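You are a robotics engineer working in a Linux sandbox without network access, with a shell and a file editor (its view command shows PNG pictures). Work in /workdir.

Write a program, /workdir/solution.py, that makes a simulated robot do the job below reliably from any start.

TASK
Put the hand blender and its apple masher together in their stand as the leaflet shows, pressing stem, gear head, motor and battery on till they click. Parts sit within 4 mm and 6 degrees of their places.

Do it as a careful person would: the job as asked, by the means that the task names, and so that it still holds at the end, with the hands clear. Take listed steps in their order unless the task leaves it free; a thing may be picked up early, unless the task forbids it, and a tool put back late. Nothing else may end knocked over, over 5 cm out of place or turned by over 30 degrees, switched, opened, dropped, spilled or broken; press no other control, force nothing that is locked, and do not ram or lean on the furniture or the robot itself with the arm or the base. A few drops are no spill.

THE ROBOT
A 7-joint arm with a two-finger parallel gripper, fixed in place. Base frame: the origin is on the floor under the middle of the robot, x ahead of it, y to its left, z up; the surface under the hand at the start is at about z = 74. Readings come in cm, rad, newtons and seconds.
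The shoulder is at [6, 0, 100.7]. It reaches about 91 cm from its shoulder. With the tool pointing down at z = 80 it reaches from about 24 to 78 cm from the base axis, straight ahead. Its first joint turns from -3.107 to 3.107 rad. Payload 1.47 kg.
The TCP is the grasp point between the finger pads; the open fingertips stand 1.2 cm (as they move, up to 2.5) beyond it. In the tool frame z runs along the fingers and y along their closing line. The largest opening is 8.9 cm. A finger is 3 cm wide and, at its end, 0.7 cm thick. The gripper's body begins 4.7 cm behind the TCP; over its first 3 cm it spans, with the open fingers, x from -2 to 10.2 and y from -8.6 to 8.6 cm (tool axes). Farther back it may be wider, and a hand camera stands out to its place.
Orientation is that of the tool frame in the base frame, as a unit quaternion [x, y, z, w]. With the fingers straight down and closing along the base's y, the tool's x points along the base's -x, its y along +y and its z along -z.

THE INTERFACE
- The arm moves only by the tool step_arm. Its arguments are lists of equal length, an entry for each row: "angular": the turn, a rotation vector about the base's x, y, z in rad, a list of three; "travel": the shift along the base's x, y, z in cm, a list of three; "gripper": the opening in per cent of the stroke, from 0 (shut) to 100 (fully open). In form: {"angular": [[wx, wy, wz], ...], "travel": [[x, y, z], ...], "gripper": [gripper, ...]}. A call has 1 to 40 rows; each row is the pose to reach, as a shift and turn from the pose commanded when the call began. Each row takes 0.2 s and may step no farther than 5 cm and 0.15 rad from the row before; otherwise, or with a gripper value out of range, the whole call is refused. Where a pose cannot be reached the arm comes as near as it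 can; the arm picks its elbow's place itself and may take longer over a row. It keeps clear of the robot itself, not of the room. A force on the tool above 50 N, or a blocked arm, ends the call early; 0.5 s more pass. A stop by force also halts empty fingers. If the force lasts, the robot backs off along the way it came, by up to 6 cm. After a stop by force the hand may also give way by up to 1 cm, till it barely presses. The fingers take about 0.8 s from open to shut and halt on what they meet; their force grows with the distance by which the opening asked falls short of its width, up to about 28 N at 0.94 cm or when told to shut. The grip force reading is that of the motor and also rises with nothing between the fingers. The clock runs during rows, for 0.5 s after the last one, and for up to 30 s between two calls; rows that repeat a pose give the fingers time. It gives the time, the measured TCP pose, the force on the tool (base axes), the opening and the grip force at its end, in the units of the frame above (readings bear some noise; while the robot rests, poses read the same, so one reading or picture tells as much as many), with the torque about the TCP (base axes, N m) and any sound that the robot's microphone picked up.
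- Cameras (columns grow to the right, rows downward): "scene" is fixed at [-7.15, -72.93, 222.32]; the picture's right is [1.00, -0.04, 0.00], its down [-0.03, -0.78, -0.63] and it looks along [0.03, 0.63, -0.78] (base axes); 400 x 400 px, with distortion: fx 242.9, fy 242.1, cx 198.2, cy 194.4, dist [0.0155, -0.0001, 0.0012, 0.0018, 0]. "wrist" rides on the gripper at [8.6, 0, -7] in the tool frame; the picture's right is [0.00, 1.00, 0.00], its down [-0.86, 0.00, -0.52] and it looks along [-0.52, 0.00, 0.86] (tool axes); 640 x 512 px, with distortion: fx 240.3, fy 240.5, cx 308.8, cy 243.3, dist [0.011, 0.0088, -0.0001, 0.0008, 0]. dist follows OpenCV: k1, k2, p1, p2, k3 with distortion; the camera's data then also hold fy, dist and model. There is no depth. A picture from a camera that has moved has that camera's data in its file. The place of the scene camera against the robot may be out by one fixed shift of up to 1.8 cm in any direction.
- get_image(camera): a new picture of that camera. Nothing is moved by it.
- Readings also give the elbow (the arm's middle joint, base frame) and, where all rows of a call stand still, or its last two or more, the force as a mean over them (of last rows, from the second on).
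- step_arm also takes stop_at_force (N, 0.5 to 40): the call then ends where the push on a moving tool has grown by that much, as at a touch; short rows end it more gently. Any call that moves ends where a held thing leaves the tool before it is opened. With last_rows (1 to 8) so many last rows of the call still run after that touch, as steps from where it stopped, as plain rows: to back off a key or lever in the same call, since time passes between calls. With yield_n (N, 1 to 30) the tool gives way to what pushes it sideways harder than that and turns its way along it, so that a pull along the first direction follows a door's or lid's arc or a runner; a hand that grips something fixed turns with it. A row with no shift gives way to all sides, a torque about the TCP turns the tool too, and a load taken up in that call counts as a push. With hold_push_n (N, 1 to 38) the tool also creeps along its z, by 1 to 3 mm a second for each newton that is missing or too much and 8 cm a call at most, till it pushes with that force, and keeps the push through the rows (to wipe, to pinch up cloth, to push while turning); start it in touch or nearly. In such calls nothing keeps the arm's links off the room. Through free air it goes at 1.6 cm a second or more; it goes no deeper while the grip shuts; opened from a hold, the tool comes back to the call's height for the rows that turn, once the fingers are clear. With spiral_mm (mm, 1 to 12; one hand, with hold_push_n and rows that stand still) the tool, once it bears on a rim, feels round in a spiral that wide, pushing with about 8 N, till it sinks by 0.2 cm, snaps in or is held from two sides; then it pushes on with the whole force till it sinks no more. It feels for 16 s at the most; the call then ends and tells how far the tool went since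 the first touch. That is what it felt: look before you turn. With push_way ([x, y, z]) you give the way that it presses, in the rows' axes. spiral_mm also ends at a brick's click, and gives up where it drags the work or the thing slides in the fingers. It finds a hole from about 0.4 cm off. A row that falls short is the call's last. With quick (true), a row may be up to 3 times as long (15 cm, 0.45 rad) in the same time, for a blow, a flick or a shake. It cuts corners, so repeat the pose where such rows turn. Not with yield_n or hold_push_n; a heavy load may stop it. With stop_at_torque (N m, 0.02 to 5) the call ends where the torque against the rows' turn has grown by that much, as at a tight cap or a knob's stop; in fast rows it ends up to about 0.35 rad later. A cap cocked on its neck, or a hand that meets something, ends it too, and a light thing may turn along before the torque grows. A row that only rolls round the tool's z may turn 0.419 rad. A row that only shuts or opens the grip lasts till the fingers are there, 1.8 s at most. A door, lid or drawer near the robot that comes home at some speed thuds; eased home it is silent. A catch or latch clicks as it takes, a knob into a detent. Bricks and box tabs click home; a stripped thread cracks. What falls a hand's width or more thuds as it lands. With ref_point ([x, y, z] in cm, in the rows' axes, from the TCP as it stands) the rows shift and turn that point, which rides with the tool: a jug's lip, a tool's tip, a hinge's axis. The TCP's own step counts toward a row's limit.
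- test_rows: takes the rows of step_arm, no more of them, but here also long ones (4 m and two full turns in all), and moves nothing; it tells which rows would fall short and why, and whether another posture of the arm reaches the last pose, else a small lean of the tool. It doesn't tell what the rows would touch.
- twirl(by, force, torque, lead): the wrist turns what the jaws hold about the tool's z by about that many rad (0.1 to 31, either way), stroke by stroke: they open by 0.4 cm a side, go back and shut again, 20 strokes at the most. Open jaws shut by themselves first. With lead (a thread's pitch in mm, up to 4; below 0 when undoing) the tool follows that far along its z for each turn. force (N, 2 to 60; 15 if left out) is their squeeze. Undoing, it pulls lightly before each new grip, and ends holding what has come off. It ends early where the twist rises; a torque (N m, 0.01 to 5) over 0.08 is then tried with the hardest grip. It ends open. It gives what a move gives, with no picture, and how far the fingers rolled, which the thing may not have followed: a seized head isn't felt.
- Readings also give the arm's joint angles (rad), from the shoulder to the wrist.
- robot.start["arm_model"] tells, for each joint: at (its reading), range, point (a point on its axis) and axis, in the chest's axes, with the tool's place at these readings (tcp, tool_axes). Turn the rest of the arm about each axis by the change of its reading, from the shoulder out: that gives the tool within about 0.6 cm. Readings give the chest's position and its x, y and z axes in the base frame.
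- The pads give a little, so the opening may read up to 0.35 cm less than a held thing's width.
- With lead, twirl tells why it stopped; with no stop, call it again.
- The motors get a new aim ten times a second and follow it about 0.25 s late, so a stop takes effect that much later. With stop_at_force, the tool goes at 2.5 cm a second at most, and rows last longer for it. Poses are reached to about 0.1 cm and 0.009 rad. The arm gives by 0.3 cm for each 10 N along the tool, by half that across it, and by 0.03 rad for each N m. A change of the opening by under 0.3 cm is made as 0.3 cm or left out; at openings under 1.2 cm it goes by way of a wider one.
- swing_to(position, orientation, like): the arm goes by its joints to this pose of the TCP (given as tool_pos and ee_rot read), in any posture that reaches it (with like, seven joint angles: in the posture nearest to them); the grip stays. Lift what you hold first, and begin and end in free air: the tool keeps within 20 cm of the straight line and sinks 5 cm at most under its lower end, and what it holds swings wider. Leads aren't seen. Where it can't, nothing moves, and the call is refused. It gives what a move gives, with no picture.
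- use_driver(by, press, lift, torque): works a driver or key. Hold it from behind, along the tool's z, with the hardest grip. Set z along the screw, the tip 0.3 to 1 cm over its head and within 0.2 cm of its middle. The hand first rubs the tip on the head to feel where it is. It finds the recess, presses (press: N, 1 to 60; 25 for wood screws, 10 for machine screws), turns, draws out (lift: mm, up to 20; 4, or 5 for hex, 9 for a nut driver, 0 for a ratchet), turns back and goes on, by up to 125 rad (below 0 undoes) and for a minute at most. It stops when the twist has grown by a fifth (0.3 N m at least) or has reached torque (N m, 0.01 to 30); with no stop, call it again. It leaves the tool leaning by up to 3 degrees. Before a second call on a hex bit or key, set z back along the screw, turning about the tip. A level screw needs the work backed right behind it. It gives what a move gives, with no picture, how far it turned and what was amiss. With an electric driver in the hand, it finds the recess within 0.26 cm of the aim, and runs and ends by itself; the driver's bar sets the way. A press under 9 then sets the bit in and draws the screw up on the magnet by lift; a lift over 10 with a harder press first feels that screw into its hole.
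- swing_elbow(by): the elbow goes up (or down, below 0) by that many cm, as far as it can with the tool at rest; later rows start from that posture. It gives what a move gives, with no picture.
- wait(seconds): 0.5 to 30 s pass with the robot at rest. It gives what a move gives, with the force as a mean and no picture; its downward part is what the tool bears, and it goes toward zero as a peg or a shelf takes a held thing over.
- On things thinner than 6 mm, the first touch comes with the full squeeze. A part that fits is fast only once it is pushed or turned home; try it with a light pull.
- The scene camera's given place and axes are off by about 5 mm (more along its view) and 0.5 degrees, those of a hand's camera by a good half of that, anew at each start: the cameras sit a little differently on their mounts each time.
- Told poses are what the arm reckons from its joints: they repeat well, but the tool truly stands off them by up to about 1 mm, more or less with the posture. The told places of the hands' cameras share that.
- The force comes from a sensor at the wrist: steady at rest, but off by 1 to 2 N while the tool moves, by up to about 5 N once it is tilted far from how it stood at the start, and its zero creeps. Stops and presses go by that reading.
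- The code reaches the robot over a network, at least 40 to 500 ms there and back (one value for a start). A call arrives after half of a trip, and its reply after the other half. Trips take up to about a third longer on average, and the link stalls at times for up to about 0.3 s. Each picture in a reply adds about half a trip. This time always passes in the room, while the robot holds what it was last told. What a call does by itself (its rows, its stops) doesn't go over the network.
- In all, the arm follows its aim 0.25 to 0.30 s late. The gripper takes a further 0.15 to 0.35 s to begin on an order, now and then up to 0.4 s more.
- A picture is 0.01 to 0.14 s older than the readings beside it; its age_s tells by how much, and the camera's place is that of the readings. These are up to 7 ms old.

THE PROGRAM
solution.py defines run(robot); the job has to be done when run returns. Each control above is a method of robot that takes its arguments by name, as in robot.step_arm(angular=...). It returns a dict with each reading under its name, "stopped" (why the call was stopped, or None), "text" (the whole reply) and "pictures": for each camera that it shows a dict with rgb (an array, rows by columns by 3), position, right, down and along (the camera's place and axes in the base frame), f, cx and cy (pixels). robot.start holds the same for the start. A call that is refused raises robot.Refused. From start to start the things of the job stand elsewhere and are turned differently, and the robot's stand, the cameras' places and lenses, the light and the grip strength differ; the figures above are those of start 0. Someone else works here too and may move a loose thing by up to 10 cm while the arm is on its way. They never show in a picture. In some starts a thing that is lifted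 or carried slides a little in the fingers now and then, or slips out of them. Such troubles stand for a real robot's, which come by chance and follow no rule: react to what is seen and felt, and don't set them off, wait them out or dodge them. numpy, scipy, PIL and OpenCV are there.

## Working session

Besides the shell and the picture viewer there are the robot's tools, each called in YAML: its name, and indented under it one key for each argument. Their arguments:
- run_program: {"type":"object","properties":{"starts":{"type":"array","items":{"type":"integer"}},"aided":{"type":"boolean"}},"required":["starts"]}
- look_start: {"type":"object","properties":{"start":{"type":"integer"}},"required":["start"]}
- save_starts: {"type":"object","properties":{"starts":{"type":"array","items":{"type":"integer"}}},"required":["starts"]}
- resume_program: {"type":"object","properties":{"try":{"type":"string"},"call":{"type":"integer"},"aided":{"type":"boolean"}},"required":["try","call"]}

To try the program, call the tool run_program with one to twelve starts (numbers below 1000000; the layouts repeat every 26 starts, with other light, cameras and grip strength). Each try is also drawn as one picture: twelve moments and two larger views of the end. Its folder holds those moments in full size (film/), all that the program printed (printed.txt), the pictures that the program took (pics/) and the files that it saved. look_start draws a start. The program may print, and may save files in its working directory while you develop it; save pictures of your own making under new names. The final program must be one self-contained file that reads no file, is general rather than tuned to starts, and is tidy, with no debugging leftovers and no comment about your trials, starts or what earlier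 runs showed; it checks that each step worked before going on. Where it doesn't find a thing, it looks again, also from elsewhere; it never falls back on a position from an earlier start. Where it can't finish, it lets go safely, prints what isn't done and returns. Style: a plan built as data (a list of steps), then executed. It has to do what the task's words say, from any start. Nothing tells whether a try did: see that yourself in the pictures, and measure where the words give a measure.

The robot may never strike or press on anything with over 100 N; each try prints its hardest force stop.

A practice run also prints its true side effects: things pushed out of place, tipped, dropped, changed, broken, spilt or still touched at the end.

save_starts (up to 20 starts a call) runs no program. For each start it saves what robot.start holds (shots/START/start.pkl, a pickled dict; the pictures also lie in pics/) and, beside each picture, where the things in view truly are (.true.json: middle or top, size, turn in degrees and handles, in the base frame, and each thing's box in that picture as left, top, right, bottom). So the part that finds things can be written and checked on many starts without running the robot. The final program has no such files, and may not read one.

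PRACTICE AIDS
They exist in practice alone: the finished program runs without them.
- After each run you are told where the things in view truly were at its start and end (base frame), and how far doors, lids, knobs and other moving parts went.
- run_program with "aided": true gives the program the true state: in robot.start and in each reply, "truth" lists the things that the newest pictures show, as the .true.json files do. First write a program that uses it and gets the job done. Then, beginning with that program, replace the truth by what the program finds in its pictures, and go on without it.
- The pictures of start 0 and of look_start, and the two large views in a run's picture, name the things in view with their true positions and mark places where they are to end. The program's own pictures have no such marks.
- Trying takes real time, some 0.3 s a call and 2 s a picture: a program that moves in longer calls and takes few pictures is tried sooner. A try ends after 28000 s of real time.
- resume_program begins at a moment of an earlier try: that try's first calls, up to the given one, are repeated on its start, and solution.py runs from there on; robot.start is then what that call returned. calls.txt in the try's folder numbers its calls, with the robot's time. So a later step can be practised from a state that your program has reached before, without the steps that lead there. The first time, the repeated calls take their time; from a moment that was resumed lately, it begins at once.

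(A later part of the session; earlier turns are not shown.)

```bash
cd /workdir; python3 -c "
import pickle,json
names=set()
for s in range(26):
    d=pickle.load(open(f'shots/{s}/start.pkl','rb'))
    T={}
    for c in ['scene','wrist']:
        for t in json.load(open(f'shots/{s}/pics/000_{c}.true.json'))['things']: T[t['name']]=t; names.add((t['name'],tuple(t['size'])))
    print(s,d['tool_pos'], d['chest position'][2], ' '.join(f\"{n.split()[-1]}:{T[n]['centre'][0]:.0f},{T[n]['centre'][1]:.0f}\" if n in T else '-' for n in ['blender stand','mashing cage','mashing paddle','drive rod','blending foot','masher stem','gear head','motor unit','battery pack','rod holder']), T['blender stand']['yaw'],T['blender stand']['foot_top_z'])
    w=d['pictures']['wrist']; print('     ',{k:v for k,v in w.items() if k in ('f','cx','cy','fy','dist','along','model')}, [round(a-b,2) for a,b in zip(w['position'],d['tool_pos'])])
print(sorted(names))
"
```

```text
0 [38.42, 34.81, 102.87] 100.69 stand:55,1 cage:40,9 paddle:31,24 rod:38,-5 foot:63,20 stem:60,-27 head:41,24 unit:59,30 pack:49,-16 - -82.0 [74.0, 77.8]
      {'along': array([ 0.5204,  0.002 , -0.8539]), 'f': 240.3, 'cx': 308.8, 'cy': 243.3, 'fy': 240.5, 'dist': array([ 0.011 ,  0.0088, -0.0001,  0.0008,  0.    ]), 'model': 'radial'} [np.float64(-8.63), np.float64(0.08), np.float64(6.99)]
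1 [38.93, 2.12, 108.28] 100.71 stand:48,-3 cage:48,-21 paddle:34,11 rod:36,-18 foot:63,25 stem:61,-22 head:52,17 unit:44,22 pack:41,-34 holder:36,-15 -85.0 [74.0, 77.8]
      {'along': array([ 0.5158,  0.002 , -0.8567]), 'f': 240.3, 'cx': 308.8, 'cy': 243.3, 'fy': 240.5, 'dist': array([ 0.011 ,  0.0088, -0.0001,  0.0008,  0.    ]), 'model': 'radial'} [np.float64(-8.6), np.float64(-0.06), np.float64(7.02)]
2 [38.54, -2.58, 108.89] 100.7 stand:54,-6 cage:48,-27 paddle:48,22 rod:39,-17 foot:66,4 stem:62,-32 head:34,5 unit:51,12 pack:37,-26 holder:39,-14 -78.0 [74.0, 77.8]
      {'along': array([ 5.170e-01, -6.000e-04, -8.559e-01]), 'f': 240.3, 'cx': 308.8, 'cy': 243.3, 'fy': 240.5, 'dist': array([ 0.011 ,  0.0088, -0.0001,  0.0008,  0.    ]), 'model': 'radial'} [np.float64(-8.67), np.float64(-0.02), np.float64(6.96)]
3 [25.79, -25.94, 99.9] 100.7 stand:63,-8 cage:59,-30 paddle:45,1 rod:46,-22 foot:73,15 stem:74,-35 head:51,16 unit:62,13 pack:44,-32 holder:45,-19 58.0 [74.0, 77.8]
      {'along': array([ 0.5168,  0.0012, -0.8561]), 'f': 240.3, 'cx': 308.8, 'cy': 243.3, 'fy': 240.5, 'dist': array([ 0.011 ,  0.0088, -0.0001,  0.0008,  0.    ]), 'model': 'radial'} [np.float64(-8.62), np.float64(0.08), np.float64(7.0)]
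4 [42.17, -19.06, 104.05] 100.69 stand:72,16 cage:47,-10 paddle:47,21 rod:50,2 foot:68,39 stem:65,-4 head:56,29 unit:58,38 pack:59,15 holder:51,5 -89.0 [74.0, 77.8]
      {'along': array([ 0.5167,  0.    , -0.8561]), 'f': 240.3, 'cx': 308.8, 'cy': 243.3, 'fy': 240.5, 'dist': array([ 0.011 ,  0.0088, -0.0001,  0.0008,  0.    ]), 'model': 'radial'} [np.float64(-8.58), np.float64(0.02), np.float64(7.02)]
5 [43.03, 31.59, 105.27] 100.69 stand:51,-8 cage:49,-26 paddle:47,28 rod:38,-4 foot:64,6 stem:64,-12 head:60,28 unit:53,19 pack:34,-16 - 92.0 [74.0, 77.8]
      {'along': array([ 5.168e-01, -8.000e-04, -8.561e-01]), 'f': 240.3, 'cx': 308.8, 'cy': 243.3, 'fy': 240.5, 'dist': array([ 0.011 ,  0.0088, -0.0001,  0.0008,  0.    ]), 'model': 'radial'} [np.float64(-8.57), np.float64(-0.01), np.float64(7.0)]
6 [40.27, 12.37, 104.12] 100.72 stand:60,10 cage:55,-12 paddle:50,28 rod:48,4 foot:72,22 stem:73,-9 head:72,14 unit:51,40 pack:74,6 holder:46,6 -85.0 [74.0, 77.8]
      {'along': array([ 0.5182, -0.001 , -0.8553]), 'f': 240.3, 'cx': 308.8, 'cy': 243.3, 'fy': 240.5, 'dist': array([ 0.011 ,  0.0088, -0.0001,  0.0008,  0.    ]), 'model': 'radial'} [np.float64(-8.69), np.float64(-0.02), np.float64(7.02)]
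7 [37.95, 13.49, 109.0] 100.69 stand:64,8 cage:48,-10 paddle:48,30 rod:43,5 foot:44,40 stem:73,-9 head:44,19 unit:71,24 pack:62,-15 holder:44,8 158.0 [74.0, 77.8]
      {'along': array([ 5.160e-01,  5.000e-04, -8.566e-01]), 'f': 240.3, 'cx': 308.8, 'cy': 243.3, 'fy': 240.5, 'dist': array([ 0.011 ,  0.0088, -0.0001,  0.0008,  0.    ]), 'model': 'radial'} [np.float64(-8.53), np.float64(0.03), np.float64(6.82)]
8 [49.98, -18.81, 98.66] 100.72 stand:56,0 cage:69,7 paddle:41,27 rod:44,-11 foot:61,20 stem:64,-23 head:52,19 unit:45,8 pack:47,-27 holder:43,-8 -83.0 [74.0, 77.8]
      {'along': array([ 0.5174,  0.0019, -0.8558]), 'f': 240.3, 'cx': 308.8, 'cy': 243.3, 'fy': 240.5, 'dist': array([ 0.011 ,  0.0088, -0.0001,  0.0008,  0.    ]), 'model': 'radial'} [np.float64(-8.72), np.float64(-0.02), np.float64(7.01)]
9 [37.96, 27.76, 107.0] 100.71 stand:55,-7 cage:48,-22 paddle:46,7 rod:35,-13 foot:60,6 stem:76,-33 head:35,18 unit:52,18 pack:60,-28 - 172.0 [74.0, 77.8]
      {'along': array([ 5.175e-01, -4.000e-04, -8.556e-01]), 'f': 240.3, 'cx': 308.8, 'cy': 243.3, 'fy': 240.5, 'dist': array([ 0.011 ,  0.0088, -0.0001,  0.0008,  0.    ]), 'model': 'radial'} [np.float64(-8.69), np.float64(-0.07), np.float64(7.0)]
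10 [45.76, 6.8, 100.47] 100.69 stand:48,4 cage:57,-24 paddle:45,19 rod:41,-24 foot:59,-11 stem:65,-36 head:66,3 unit:70,-6 pack:67,-18 holder:41,-21 -16.0 [74.0, 77.8]
      {'along': array([ 0.5155, -0.0015, -0.8569]), 'f': 240.3, 'cx': 308.8, 'cy': 243.3, 'fy': 240.5, 'dist': array([ 0.011 ,  0.0088, -0.0001,  0.0008,  0.    ]), 'model': 'radial'} [np.float64(-8.61), np.float64(-0.01), np.float64(7.0)]
11 [40.14, -24.53, 105.11] 100.7 stand:50,-1 cage:44,-27 paddle:39,19 rod:35,-18 foot:63,15 stem:68,-29 head:34,2 unit:52,25 pack:66,-13 holder:34,-15 102.0 [74.0, 77.8]
      {'along': array([ 0.5176, -0.0009, -0.8556]), 'f': 240.3, 'cx': 308.8, 'cy': 243.3, 'fy': 240.5, 'dist': array([ 0.011 ,  0.0088, -0.0001,  0.0008,  0.    ]), 'model': 'radial'} [np.float64(-8.7), np.float64(0.01), np.float64(6.99)]
12 [26.27, 29.3, 105.18] 100.7 stand:60,5 cage:55,-18 paddle:63,29 rod:41,-8 foot:46,30 stem:69,-24 head:42,9 unit:40,18 pack:46,-18 - -98.0 [74.0, 77.8]
      {'along': array([ 0.5162,  0.0028, -0.8565]), 'f': 240.3, 'cx': 308.8, 'cy': 243.3, 'fy': 240.5, 'dist': array([ 0.011 ,  0.0088, -0.0001,  0.0008,  0.    ]), 'model': 'radial'} [np.float64(-8.58), np.float64(-0.02), np.float64(7.0)]
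13 [45.06, 28.54, 100.33] 100.69 stand:54,-2 cage:37,-20 paddle:37,13 rod:34,-4 foot:61,10 stem:59,-29 head:51,24 unit:64,25 pack:48,-31 - 175.0 [74.0, 77.8]
      {'along': array([ 0.5149, -0.0024, -0.8572]), 'f': 240.3, 'cx': 308.8, 'cy': 243.3, 'fy': 240.5, 'dist': array([ 0.011 ,  0.0088, -0.0001,  0.0008,  0.    ]), 'model': 'radial'} [np.float64(-8.69), np.float64(-0.04), np.float64(7.02)]
14 [45.33, -9.52, 107.75] 100.69 stand:49,5 cage:49,-12 paddle:30,15 rod:32,-9 foot:47,22 stem:53,-23 head:43,30 unit:61,20 pack:34,-21 holder:31,-7 -159.0 [74.0, 77.8]
      {'along': array([ 0.5169,  0.0025, -0.856 ]), 'f': 240.3, 'cx': 308.8, 'cy': 243.3, 'fy': 240.5, 'dist': array([ 0.011 ,  0.0088, -0.0001,  0.0008,  0.    ]), 'model': 'radial'} [np.float64(-8.57), np.float64(0.01), np.float64(7.04)]
15 [41.27, 20.95, 103.42] 100.71 stand:56,-1 cage:50,-23 paddle:48,22 rod:36,-4 foot:62,28 stem:63,-24 head:58,18 unit:38,17 pack:41,-24 holder:37,-1 -153.0 [74.0, 77.8]
      {'along': array([ 0.5168,  0.    , -0.8561]), 'f': 240.3, 'cx': 308.8, 'cy': 243.3, 'fy': 240.5, 'dist': array([ 0.011 ,  0.0088, -0.0001,  0.0008,  0.    ]), 'model': 'radial'} [np.float64(-8.6), np.float64(0.06), np.float64(7.02)]
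16 [36.53, 14.17, 106.68] 100.7 stand:56,6 cage:43,-12 paddle:38,15 rod:35,-4 foot:60,24 stem:62,-18 head:58,34 unit:36,26 pack:40,-22 holder:35,-2 -52.0 [74.0, 77.8]
      {'along': array([ 0.5172,  0.0015, -0.8559]), 'f': 240.3, 'cx': 308.8, 'cy': 243.3, 'fy': 240.5, 'dist': array([ 0.011 ,  0.0088, -0.0001,  0.0008,  0.    ]), 'model': 'radial'} [np.float64(-8.66), np.float64(-0.06), np.float64(7.02)]
17 [41.68, 0.23, 105.38] 100.7 stand:44,-13 cage:44,9 paddle:36,20 rod:32,-16 foot:46,22 stem:46,-31 head:57,8 unit:57,-2 pack:56,-12 holder:32,-13 -100.0 [74.0, 77.8]
      {'along': array([ 5.179e-01, -6.000e-04, -8.555e-01]), 'f': 240.3, 'cx': 308.8, 'cy': 243.3, 'fy': 240.5, 'dist': array([ 0.011 ,  0.0088, -0.0001,  0.0008,  0.    ]), 'model': 'radial'} [np.float64(-8.68), np.float64(-0.07), np.float64(7.0)]
18 [39.17, -0.76, 106.87] 100.7 stand:74,21 cage:63,-7 paddle:59,17 rod:52,3 foot:51,36 stem:78,-7 head:63,40 unit:52,27 pack:51,-16 holder:52,6 113.0 [74.0, 77.8]
      {'along': array([ 0.5165,  0.0009, -0.8563]), 'f': 240.3, 'cx': 308.8, 'cy': 243.3, 'fy': 240.5, 'dist': array([ 0.011 ,  0.0088, -0.0001,  0.0008,  0.    ]), 'model': 'radial'} [np.float64(-8.66), np.float64(-0.09), np.float64(7.04)]
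19 [47.42, 7.45, 99.02] 100.7 stand:50,7 cage:46,-19 paddle:61,34 rod:37,3 foot:62,22 stem:60,-17 head:53,24 unit:40,28 pack:35,-12 holder:36,6 -82.0 [74.0, 77.8]
      {'along': array([ 5.176e-01, -5.000e-04, -8.556e-01]), 'f': 240.3, 'cx': 308.8, 'cy': 243.3, 'fy': 240.5, 'dist': array([ 0.011 ,  0.0088, -0.0001,  0.0008,  0.    ]), 'model': 'radial'} [np.float64(-8.64), np.float64(0.05), np.float64(6.98)]
20 [39.18, -0.93, 105.79] 100.7 stand:65,-0 cage:50,-8 paddle:42,4 rod:53,1 foot:72,28 stem:71,-23 head:68,20 unit:52,22 pack:40,-16 holder:53,4 -90.0 [74.0, 77.8]
      {'along': array([ 0.5193,  0.0025, -0.8546]), 'f': 240.3, 'cx': 308.8, 'cy': 243.3, 'fy': 240.5, 'dist': array([ 0.011 ,  0.0088, -0.0001,  0.0008,  0.    ]), 'model': 'radial'} [np.float64(-8.68), np.float64(-0.09), np.float64(7.04)]
21 [45.83, -6.24, 100.19] 100.71 stand:52,-10 cage:40,-30 paddle:38,-4 rod:37,-17 foot:61,13 stem:62,-29 head:65,-3 unit:52,18 pack:64,-15 holder:39,-14 -97.0 [74.0, 77.8]
      {'along': array([ 5.158e-01, -1.000e-04, -8.567e-01]), 'f': 240.3, 'cx': 308.8, 'cy': 243.3, 'fy': 240.5, 'dist': array([ 0.011 ,  0.0088, -0.0001,  0.0008,  0.    ]), 'model': 'radial'} [np.float64(-8.55), np.float64(-0.01), np.float64(7.02)]
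22 [46.0, 20.73, 104.97] 100.7 stand:48,-0 cage:62,-34 paddle:58,15 rod:32,-13 foot:47,18 stem:51,-23 head:38,14 unit:31,1 pack:39,-25 - -8.0 [74.0, 77.8]
      {'along': array([ 0.5189, -0.0041, -0.8548]), 'f': 240.3, 'cx': 308.8, 'cy': 243.3, 'fy': 240.5, 'dist': array([ 0.011 ,  0.0088, -0.0001,  0.0008,  0.    ]), 'model': 'radial'} [np.float64(-8.57), np.float64(-0.01), np.float64(6.98)]
23 [30.18, -32.18, 106.46] 100.69 stand:64,-13 cage:51,-36 paddle:76,-11 rod:47,-18 foot:68,12 stem:80,-36 head:51,-2 unit:59,6 pack:49,-26 holder:48,-15 -94.0 [74.0, 77.8]
      {'along': array([ 0.5167, -0.0009, -0.8561]), 'f': 240.3, 'cx': 308.8, 'cy': 243.3, 'fy': 240.5, 'dist': array([ 0.011 ,  0.0088, -0.0001,  0.0008,  0.    ]), 'model': 'radial'} [np.float64(-8.66), np.float64(0.04), np.float64(7.0)]
24 [39.0, -3.61, 108.44] 100.69 stand:60,1 cage:59,-20 paddle:48,20 rod:44,-8 foot:65,19 stem:72,-20 head:77,14 unit:61,29 pack:49,-18 holder:46,-5 -101.0 [74.0, 77.8]
      {'along': array([ 0.5167,  0.0016, -0.8561]), 'f': 240.3, 'cx': 308.8, 'cy': 243.3, 'fy': 240.5, 'dist': array([ 0.011 ,  0.0088, -0.0001,  0.0008,  0.    ]), 'model': 'radial'} [np.float64(-8.65), np.float64(0.04), np.float64(7.0)]
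25 [40.38, -3.62, 108.43] 100.71 stand:51,15 cage:48,-12 paddle:46,30 rod:46,-1 foot:76,35 stem:60,-4 head:59,29 unit:68,11 pack:51,-23 holder:45,2 5.0 [74.0, 77.8]
      {'along': array([ 0.5169,  0.0009, -0.856 ]), 'f': 240.3, 'cx': 308.8, 'cy': 243.3, 'fy': 240.5, 'dist': array([ 0.011 ,  0.0088, -0.0001,  0.0008,  0.    ]), 'model': 'radial'} [np.float64(-8.61), np.float64(0.07), np.float64(7.02)]
[('battery pack', (4.8, 4.8, 4.7)), ('blender stand', (22.0, 11.0, 3.8)), ('blending foot', (6.0, 5.8, 14.1)), ('drive rod', (1.4, 1.4, 8.5)), ('gear head', (4.4, 4.4, 5.2)), ('glass lid', (4.8, 4.8, 1.3)), ('leaflet', (42.0, 19.3, 26.5)), ('lid board', (7.0, 30.0, 0.8)), ('masher stem', (8.0, 8.0, 11.3)), ('mashing cage', (8.0, 8.0, 3.6)), ('mashing paddle', (5.2, 6.0, 3.4)), ('motor unit', (4.8, 4.8, 12.0)), ('rod holder', (10.0, 5.0, 3.2)), ('screw band', (5.7, 5.7, 2.1))]
```

View /workdir/runs/003_start1/pics/000_wrist.png

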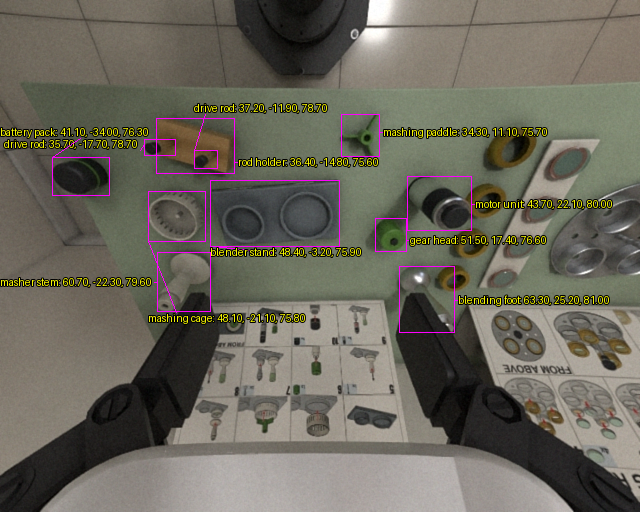

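```bash
cd /workdir; grep -ho '{"name": "leaflet"[^}]*}' shots/*/pics/*.true.json; grep -l leaflet shots/*/pics/*.true.json; python3 -c "
from PIL import Image
W=Image.new('RGB',(2000,1600))
for s in range(20):
    W.paste(Image.open(f'shots/{s}/pics/000_scene.png'),(s%5*400,s//5*400))
W.save('pics/m2.png')
"
```

```text
{"name": "leaflet", "centre": [75.7, 4.6, 87.3], "size": [42.0, 19.3, 26.5], "yaw": -90.0, "tilt": 0, "foot_top_z": [74.0, 100.5], "box": [55, 40, 112, 86]}
{"name": "leaflet", "centre": [75.7, 4.6, 87.3], "size": [42.0, 19.3, 26.5], "yaw": -90.0, "tilt": 0, "foot_top_z": [74.0, 100.5], "box": [263, 264, 539, 459]}
{"name": "leaflet", "centre": [74.1, -8.1, 87.3], "size": [42.0, 19.3, 26.5], "yaw": -84.0, "tilt": 0, "foot_top_z": [74.0, 100.5], "box": [301, 208, 379, 296]}
{"name": "leaflet", "centre": [74.1, -8.1, 87.3], "size": [42.0, 19.3, 26.5], "yaw": -84.0, "tilt": 0, "foot_top_z": [74.0, 100.5], "box": [140, 271, 398, 439]}
{"name": "leaflet", "centre": [80.3, 10.4, 87.3], "size": [42.0, 19.3, 26.5], "yaw": -87.0, "tilt": 0, "foot_top_z": [74.0, 100.5], "box": [116, 37, 162, 82]}
{"name": "leaflet", "centre": [80.3, 10.4, 87.3], "size": [42.0, 19.3, 26.5], "yaw": -87.0, "tilt": 0, "foot_top_z": [74.0, 100.5], "box": [173, 302, 460, 488]}
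{"name": "leaflet", "centre": [81.3, -14.2, 87.3], "size": [42.0, 19.3, 26.5], "yaw": -92.0, "tilt": 0, "foot_top_z": [74.0, 100.5], "box": [298, 182, 371, 253]}
{"name": "leaflet", "centre": [81.3, -14.2, 87.3], "size": [42.0, 19.3, 26.5], "yaw": -92.0, "tilt": 0, "foot_top_z": [74.0, 100.5], "box": [131, 306, 396, 447]}
shots/14/pics/000_scene.true.json
shots/14/pics/000_wrist.true.json
shots/17/pics/000_scene.true.json
shots/17/pics/000_wrist.true.json
shots/19/pics/000_scene.true.json
shots/19/pics/000_wrist.true.json
shots/21/pics/000_scene.true.json
shots/21/pics/000_wrist.true.json
```

View /workdir/pics/m2.png

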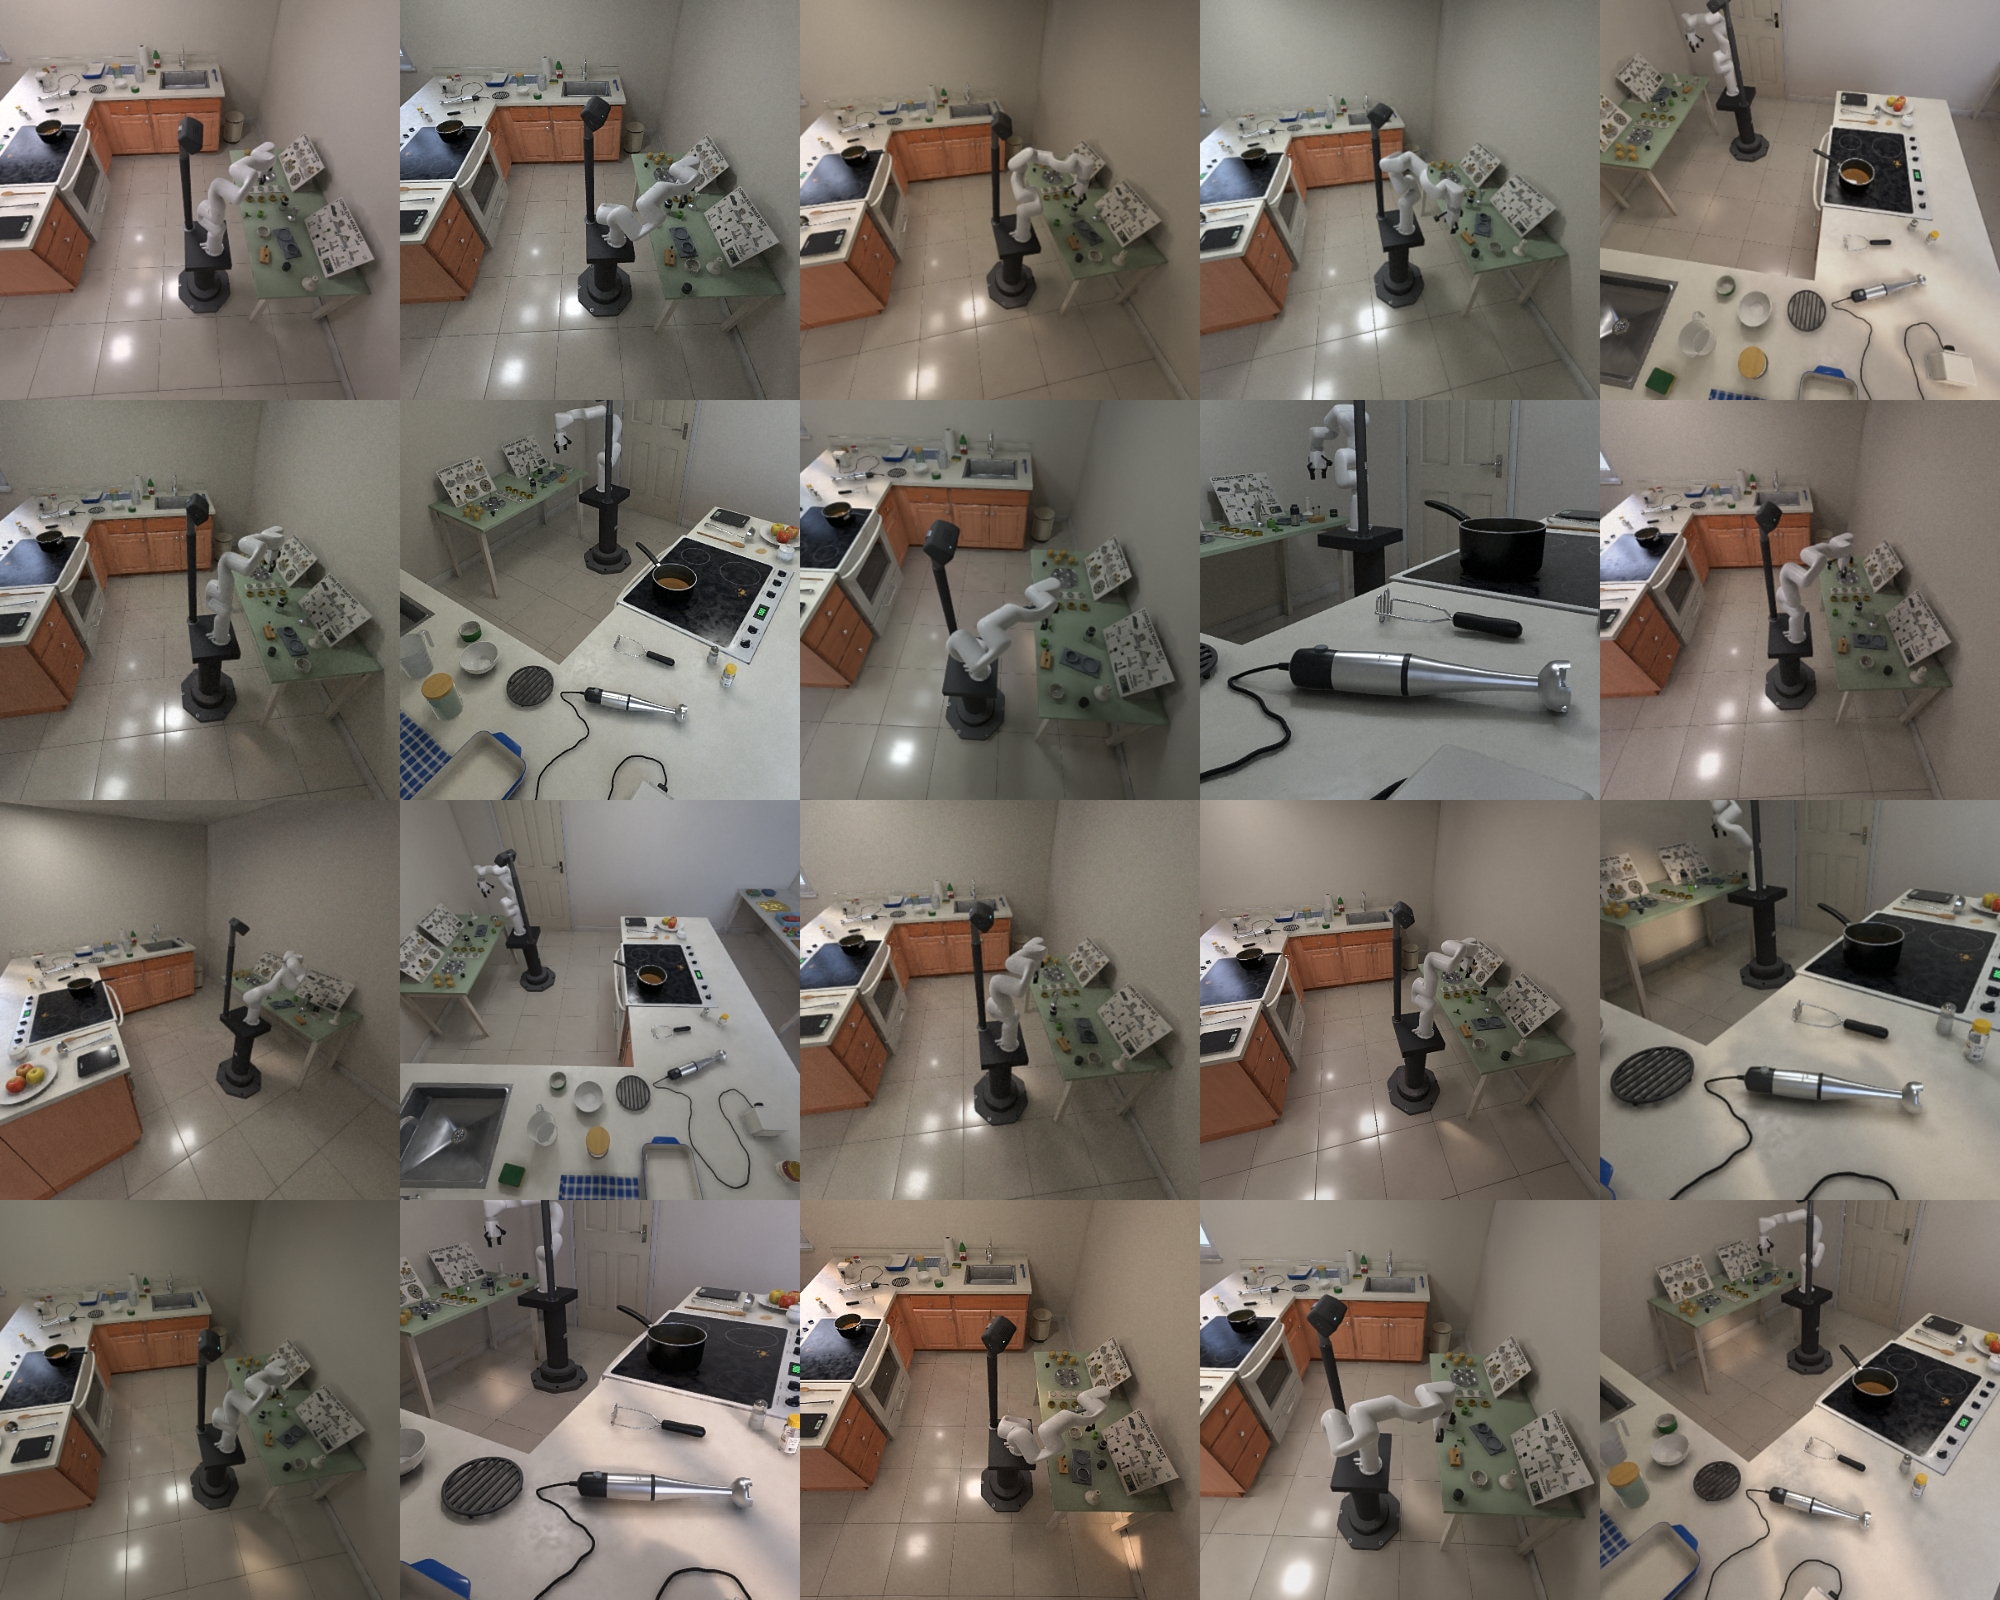

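```bash
cd /workdir; mkdir -p dev; cat > dev/base.py <<'EOF'
import numpy as np, cv2, json, pickle
from scipy.spatial.transform import Rotation as Rot
np.set_printoptions(precision=3, suppress=True, linewidth=160)
DOWN = np.diag([-1.,1.,-1.])
def Rz(a): return Rot.from_rotvec([0,0,a]).as_matrix()
def Ry(a): return Rot.from_rotvec([0,a,0]).as_matrix()
def ori(yaw=0., pitch=0.):
    return Rz(np.radians(yaw)) @ Ry(-np.radians(pitch)) @ DOWN
class Arm:
    def __init__(s, robot):
        s.r=robot; s.last=robot.start
        s.p=np.array(s.last['tool_pos'],float); s.R=Rot.from_quat(s.last['ee_rot']).as_matrix()
        s.g=100. if s.last['finger_force']<3 else 0.
    def show(s,tag=''):
        l=s.last
        print(tag,'t',l['clock'],'p',l['tool_pos'],'F',l['force'],'T',l['torque'],'gap',l['finger_gap'],l['finger_force'],'q',l['joint angles'],'stop',l['stopped'], {k:v for k,v in l.items() if k not in ('clock','tool_pos','force','torque','finger_gap','finger_force','joint angles','stopped','text','pictures','truth','ee_rot','elbow','chest position','chest axes','arm_model')})
    def move(s,p=None,R=None,g=None,step=4.,astep=.14,hold=0,**kw):
        p=s.p if p is None else np.array(p,float); R=s.R if R is None else R; g=s.g if g is None else g
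        d=p-s.p; w=Rot.from_matrix(R@s.R.T).as_rotvec()
        n=int(max(1,np.ceil(np.linalg.norm(d)/step),np.ceil(np.linalg.norm(w)/astep)))
        n=min(n,40-hold)
        fr=[(i+1)/n for i in range(n)]+[1]*hold
        s.last=s.r.step_arm(angular=[(w*f).tolist() for f in fr],travel=[(d*f).tolist() for f in fr],gripper=[float(g)]*len(fr),**kw)
        s.p,s.R,s.g=p,R,g
        if s.last['stopped'] or 'hold_push_n' in kw:
            s.p=np.array(s.last['tool_pos'],float)
        return s.last
EOF
cat dev/base.py > solution.py; cat >> solution.py <<'EOF'
def run(robot):
    a=Arm(robot)
    print(robot.start.get('truth'))
    c=np.array([74.1,-8.1,87.3]); yaw=6
    Z=Rz(np.radians(yaw))
    n=Z@np.array([-.81,0,.59]); up=Z@np.array([.59,0,.81]); left=Z@np.array([0,1,0])
    R=ori(yaw,30)
    a.move([50,-8,108],R); a.show()
    print(a.last['text']); print(a.last.keys(), a.last['pictures'].keys())
    for u,ls in [(11,[14,4.5,-4.5,-14]),(3,[-14,-4.5,4.5,14]),(-3,[14,4.5,-4.5,-14])]:
        for l in ls:
            cam=c+up*u+left*l+n*16
            p=cam-R@np.array([8.6,0,-7])
            a.move(p,R); a.show(str(p))
            if 'wrist' not in a.last['pictures']: robot.get_image(camera='wrist')
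    a.move([50,-8,108],R)
EOF
```

```text
(no output)
```

run_program:
  starts: [17]
  aided: true

```text
start 17: the program ran to its end; ended at 22 s after 26 calls; force stops 0; side effects: none; picture: runs/004_start17/film.png
truly, at the start (base frame, cm): blender stand middle [44.2, -12.7, 75.9], turned -100.0 degrees; mashing cage middle [44.0, 8.9, 75.8], turned -94.0 degrees; mashing paddle middle [36.0, 20.5, 75.7], turned -49.0 degrees; drive rod middle [32.5, -9.8, 78.7], turned 86.0 degrees; blending foot middle [46.3, 22.5, 81.0], turned -91.0 degrees; drive rod middle [32.2, -15.8, 78.7], turned 86.0 degrees; masher stem middle [46.4, -31.4, 79.6], turned 115.0 degrees; gear head middle [57.0, 7.7, 76.6], turned 152.0 degrees; motor unit middle [57.2, -2.2, 80.0], turned -76.0 degrees; battery pack middle [56.2, -12.3, 76.3], turned -115.0 degrees; rod holder middle [32.4, -12.8, 75.6], turned -94.0 degrees; leaflet middle [74.1, -8.1, 87.3], turned -84.0 degrees; screw band middle [40.5, 33.3, 75.0], turned 90.0 degrees
truly, at the end (base frame, cm): blender stand middle [44.2, -12.7, 75.9], turned -100.0 degrees; mashing cage middle [44.0, 8.9, 75.8], turned -94.0 degrees; mashing paddle middle [36.0, 20.5, 75.7], turned -49.0 degrees; blending foot middle [46.3, 22.5, 81.0], turned -91.0 degrees; masher stem middle [46.4, -31.4, 79.6], turned 115.0 degrees; gear head middle [57.0, 7.7, 76.6], turned 152.0 degrees; motor unit middle [57.2, -2.2, 80.0], turned -76.0 degrees; battery pack middle [56.2, -12.3, 76.3], turned -115.0 degrees; leaflet middle [74.1, -8.1, 87.3], turned -84.0 degrees
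79.024 -12.107 103.888] t 6.5 p [78.99, -12.06, 103.78] F [0.3, 0.3, 0.2] T [-0.03, 0.03, -0.03] gap 8.87 0.0 q [2.236, -1.051, -1.709, 1.169, -1.119, 1.138, -2.981] stop None {"joints allow a turn about the tool's z of": [6.283, 0.0]}
[ 80.017 -21.555 103.888] t 7.7 p [79.52, -17.27, 103.84] F [0.7, 0.4, 0.5] T [-0.04, 0.11, -0.03] gap 8.87 0.0 q [2.272, -1.346, -1.272, 1.018, -1.573, 1.417, -3.061] stop None {'out of reach, approached as far as the arm can': 'row 2 (row 2: joint 7 at its end (1 is at the shoulder); short by 1.1 cm and 0.0 rad)', "joints allow a turn about the tool's z of": [6.109, 0.0]}
[ 75.323 -22.049  97.408] t 9.0 p [74.85, -17.82, 97.35] F [0.5, 0.2, 0.4] T [-0.02, 0.09, -0.01] gap 8.87 0.1 q [1.998, -1.461, -1.312, 1.436, -1.606, 1.325, -2.929] stop None {"joints allow a turn about the tool's z of": [5.934, 0.0]}
[ 74.33  -12.601  97.408] t 10.3 p [73.83, -8.42, 97.35] F [0.2, 0.0, 0.3] T [0.0, 0.03, 0.0] gap 8.87 0.0 q [2.039, -1.436, -1.321, 1.599, -1.644, 1.337, -2.714] stop None {"joints allow a turn about the tool's z of": [5.76, -0.349]}
[73.389 -3.65  97.408] t 11.5 p [72.92, 0.53, 97.37] F [0.4, 0.1, -0.1] T [-0.01, 0.04, 0.0] gap 8.87 0.0 q [2.135, -1.398, -1.337, 1.677, -1.67, 1.349, -2.529] stop None {"joints allow a turn about the tool's z of": [5.585, -0.524]}
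[72.396  5.798 97.408] t 13.6 p [71.91, 9.88, 97.42] F [0.4, 0.2, 0.3] T [-0.02, 0.07, -0.01] gap 8.87 0.1 q [2.285, -1.354, -1.356, 1.693, -1.695, 1.374, -2.361] stop None {"joints allow a turn about the tool's z of": [5.585, -0.698]}
[68.875  5.428 92.548] t 15.4 p [68.41, 9.61, 92.52] F [0.4, 0.1, 0.1] T [-0.02, 0.04, -0.01] gap 8.87 0.0 q [2.168, -1.408, -1.405, 1.894, -1.759, 1.326, -2.272] stop None {"joints allow a turn about the tool's z of": [5.411, -0.698]}
[69.868 -4.02  92.548] t 16.7 p [69.36, 0.2, 92.55] F [0.2, 0.0, 0.2] T [0.01, 0.03, 0.0] gap 8.87 0.0 q [2.0, -1.457, -1.389, 1.881, -1.73, 1.292, -2.459] stop None {"joints allow a turn about the tool's z of": [5.585, -0.524]}
[ 70.809 -12.971  92.548] t 17.9 p [70.35, -8.72, 92.55] F [0.5, 0.3, 0.3] T [-0.03, 0.09, -0.03] gap 8.87 0.2 q [1.897, -1.496, -1.379, 1.801, -1.691, 1.271, -2.656] stop None {"joints allow a turn about the tool's z of": [5.76, -0.349]}
[ 71.802 -22.419  92.548] t 19.2 p [71.33, -18.18, 92.53] F [0.6, 0.3, 0.3] T [-0.02, 0.09, -0.02] gap 8.87 0.0 q [1.845, -1.524, -1.372, 1.648, -1.641, 1.257, -2.878] stop None {"joints allow a turn about the tool's z of": [5.934, -0.175]}
```

```bash
cd /workdir; ls runs/004_start17 runs/004_start17/pics; head -c 6000 runs/004_start17/printed.txt | tail -c 3200; cat runs/004_start17/calls.txt | cut -c1-200 | head; cat > dev/mont.py <<'EOF'
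import sys
from PIL import Image
out,cols,rot=sys.argv[1],int(sys.argv[2]),int(sys.argv[3]); fs=sys.argv[4:]
ims=[Image.open(f).convert('RGB') for f in fs]
w,h=ims[0].size
W=Image.new('RGB',(w*cols,h*((len(ims)+cols-1)//cols)))
for i,m in enumerate(ims): W.paste(m.rotate(rot),(i%cols*w,i//cols*h))
W.save(out)
EOF
python3 dev/mont.py pics/leaf.png 3 180 $(ls runs/004_start17/pics/*wrist.png | tail -12)
```

```text
runs/004_start17:
calls.txt
film
film.png
pics
printed.txt
solution.py

runs/004_start17/pics:
000_scene.json
000_scene.png
000_wrist.json
000_wrist.png
003_wrist.json
003_wrist.png
006_wrist.json
006_wrist.png
008_wrist.json
008_wrist.png
010_wrist.json
010_wrist.png
012_wrist.json
012_wrist.png
015_wrist.json
015_wrist.png
017_wrist.json
017_wrist.png
019_wrist.json
019_wrist.png
022_wrist.json
022_wrist.png
024_wrist.json
024_wrist.png
026_wrist.json
026_wrist.png
028_wrist.json
028_wrist.png
', 'clock', 'tool_pos', 'ee_rot', 'force', 'torque', 'finger_gap', 'finger_force', 'joint angles', 'elbow', "joints allow a turn about the tool's z of", 'chest position', 'chest axes', 'truth', 'pictures']) dict_keys([])
[ 77.09    6.291 103.888] t 3.6 p [77.1, 6.29, 103.94] F [0.5, 0.2, 0.3] T [-0.02, 0.03, -0.01] gap 8.87 0.0 q [2.403, -0.934, -1.737, 1.356, -1.168, 1.107, -2.62] stop None {"joints allow a turn about the tool's z of": [6.109, -0.349]}
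[ 78.083  -3.157 103.888] t 5.2 p [78.07, -3.17, 103.88] F [0.3, 0.3, 0.3] T [-0.03, 0.05, -0.02] gap 8.87 0.0 q [2.279, -0.986, -1.712, 1.307, -1.145, 1.105, -2.793] stop None {"joints allow a turn about the tool's z of": [6.283, -0.175]}
[ 79.024 -12.107 103.888] t 6.5 p [78.99, -12.06, 103.78] F [0.3, 0.3, 0.2] T [-0.03, 0.03, -0.03] gap 8.87 0.0 q [2.236, -1.051, -1.709, 1.169, -1.119, 1.138, -2.981] stop None {"joints allow a turn about the tool's z of": [6.283, 0.0]}
[ 80.017 -21.555 103.888] t 7.7 p [79.52, -17.27, 103.84] F [0.7, 0.4, 0.5] T [-0.04, 0.11, -0.03] gap 8.87 0.0 q [2.272, -1.346, -1.272, 1.018, -1.573, 1.417, -3.061] stop None {'out of reach, approached as far as the arm can': 'row 2 (row 2: joint 7 at its end (1 is at the shoulder); short by 1.1 cm and 0.0 rad)', "joints allow a turn about the tool's z of": [6.109, 0.0]}
[ 75.323 -22.049  97.408] t 9.0 p [74.85, -17.82, 97.35] F [0.5, 0.2, 0.4] T [-0.02, 0.09, -0.01] gap 8.87 0.1 q [1.998, -1.461, -1.312, 1.436, -1.606, 1.325, -2.929] stop None {"joints allow a turn about the tool's z of": [5.934, 0.0]}
[ 74.33  -12.601  97.408] t 10.3 p [73.83, -8.42, 97.35] F [0.2, 0.0, 0.3] T [0.0, 0.03, 0.0] gap 8.87 0.0 q [2.039, -1.436, -1.321, 1.599, -1.644, 1.337, -2.714] stop None {"joints allow a turn about the tool's z of": [5.76, -0.349]}
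[73.389 -3.65  97.408] t 11.5 p [72.92, 0.53, 97.37] F [0.4, 0.1, -0.1] T [-0.01, 0.04, 0.0] gap 8.87 0.0 q [2.135, -1.398, -1.337, 1.677, -1.67, 1.349, -2.529] stop None {"joints allow a turn about the tool's z of": [5.585, -0.524]}
[72.396  5.798 97.408] t 13.6 p [71.91, 9.88, 97.42] F [0.4, 0.2, 0.3] T [-0.02, 0.07, -0.01] gap 8.87 0.1 q [2.285, -1.354, -1.356, 1.693, -1.695, 1.374, -2.361] stop None {"joints allow a turn about the tool's z of": [5.585, -0.698]}
[68.875  5.428 92.548] t 15.4 p [68.41, 9.61, 92.52] F [0.4, 0.1, 0.1] T [-0.02, 0.04, -0.01] gap 8.87 0.0 q [2.168, -1.408, -1.405, 1.894, -1.759, 1.326, -2.272] stop None {"joints allow a turn about the tool's z of": [5.411, -0.698]}
[69.868 -4.02  92.548] t 16.7 p [69.36, 0.2, 92.55] F [0.2, 0.0, 0.2] T [0.01, 0.03, 0.0] gap 8.87 0.0 q [2.0, -1.457, -1.389, 1.881, -1.73, 1.292, -2.459] stop None {"joints allow a turn about the tool's z of": [5.585, -0.524]}
[ 70.809 -12.971  92.548] t 17.9 p [70.35, -8.72, 92.55] F [0.5, 0.3, 0.3] T [-0.03, 0.09, -0.03] gap 8.87 0.2 q [1.897, -1.496, -1.379, 1.801, -1.691, 1.271, -2.656] stop None {"joints allow a turn about the tool's z of": [5.76, -0.349]}
[ 71.802 -22.419  92.548] t 19.2 p [71.33, -18.18, 92.53] F [0.6, 0.3, 0.3] T [-0.02, 0.09, -0.02] gap 8.87 0.0 q [1.845, -1.524, -1.372, 1.648, -1.641, 1.257, -2.878] stop None {"joints allow a turn about the tool's z of": [5.934, -0.175]}
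1 1.4 s step_arm
2 3.6 s step_arm
3 3.6 s get_image
4 5.2 s step_arm
5 5.2 s get_image
6 6.5 s step_arm
7 6.5 s get_image
8 7.7 s step_arm
9 7.8 s get_image
10 9.0 s step_arm
```

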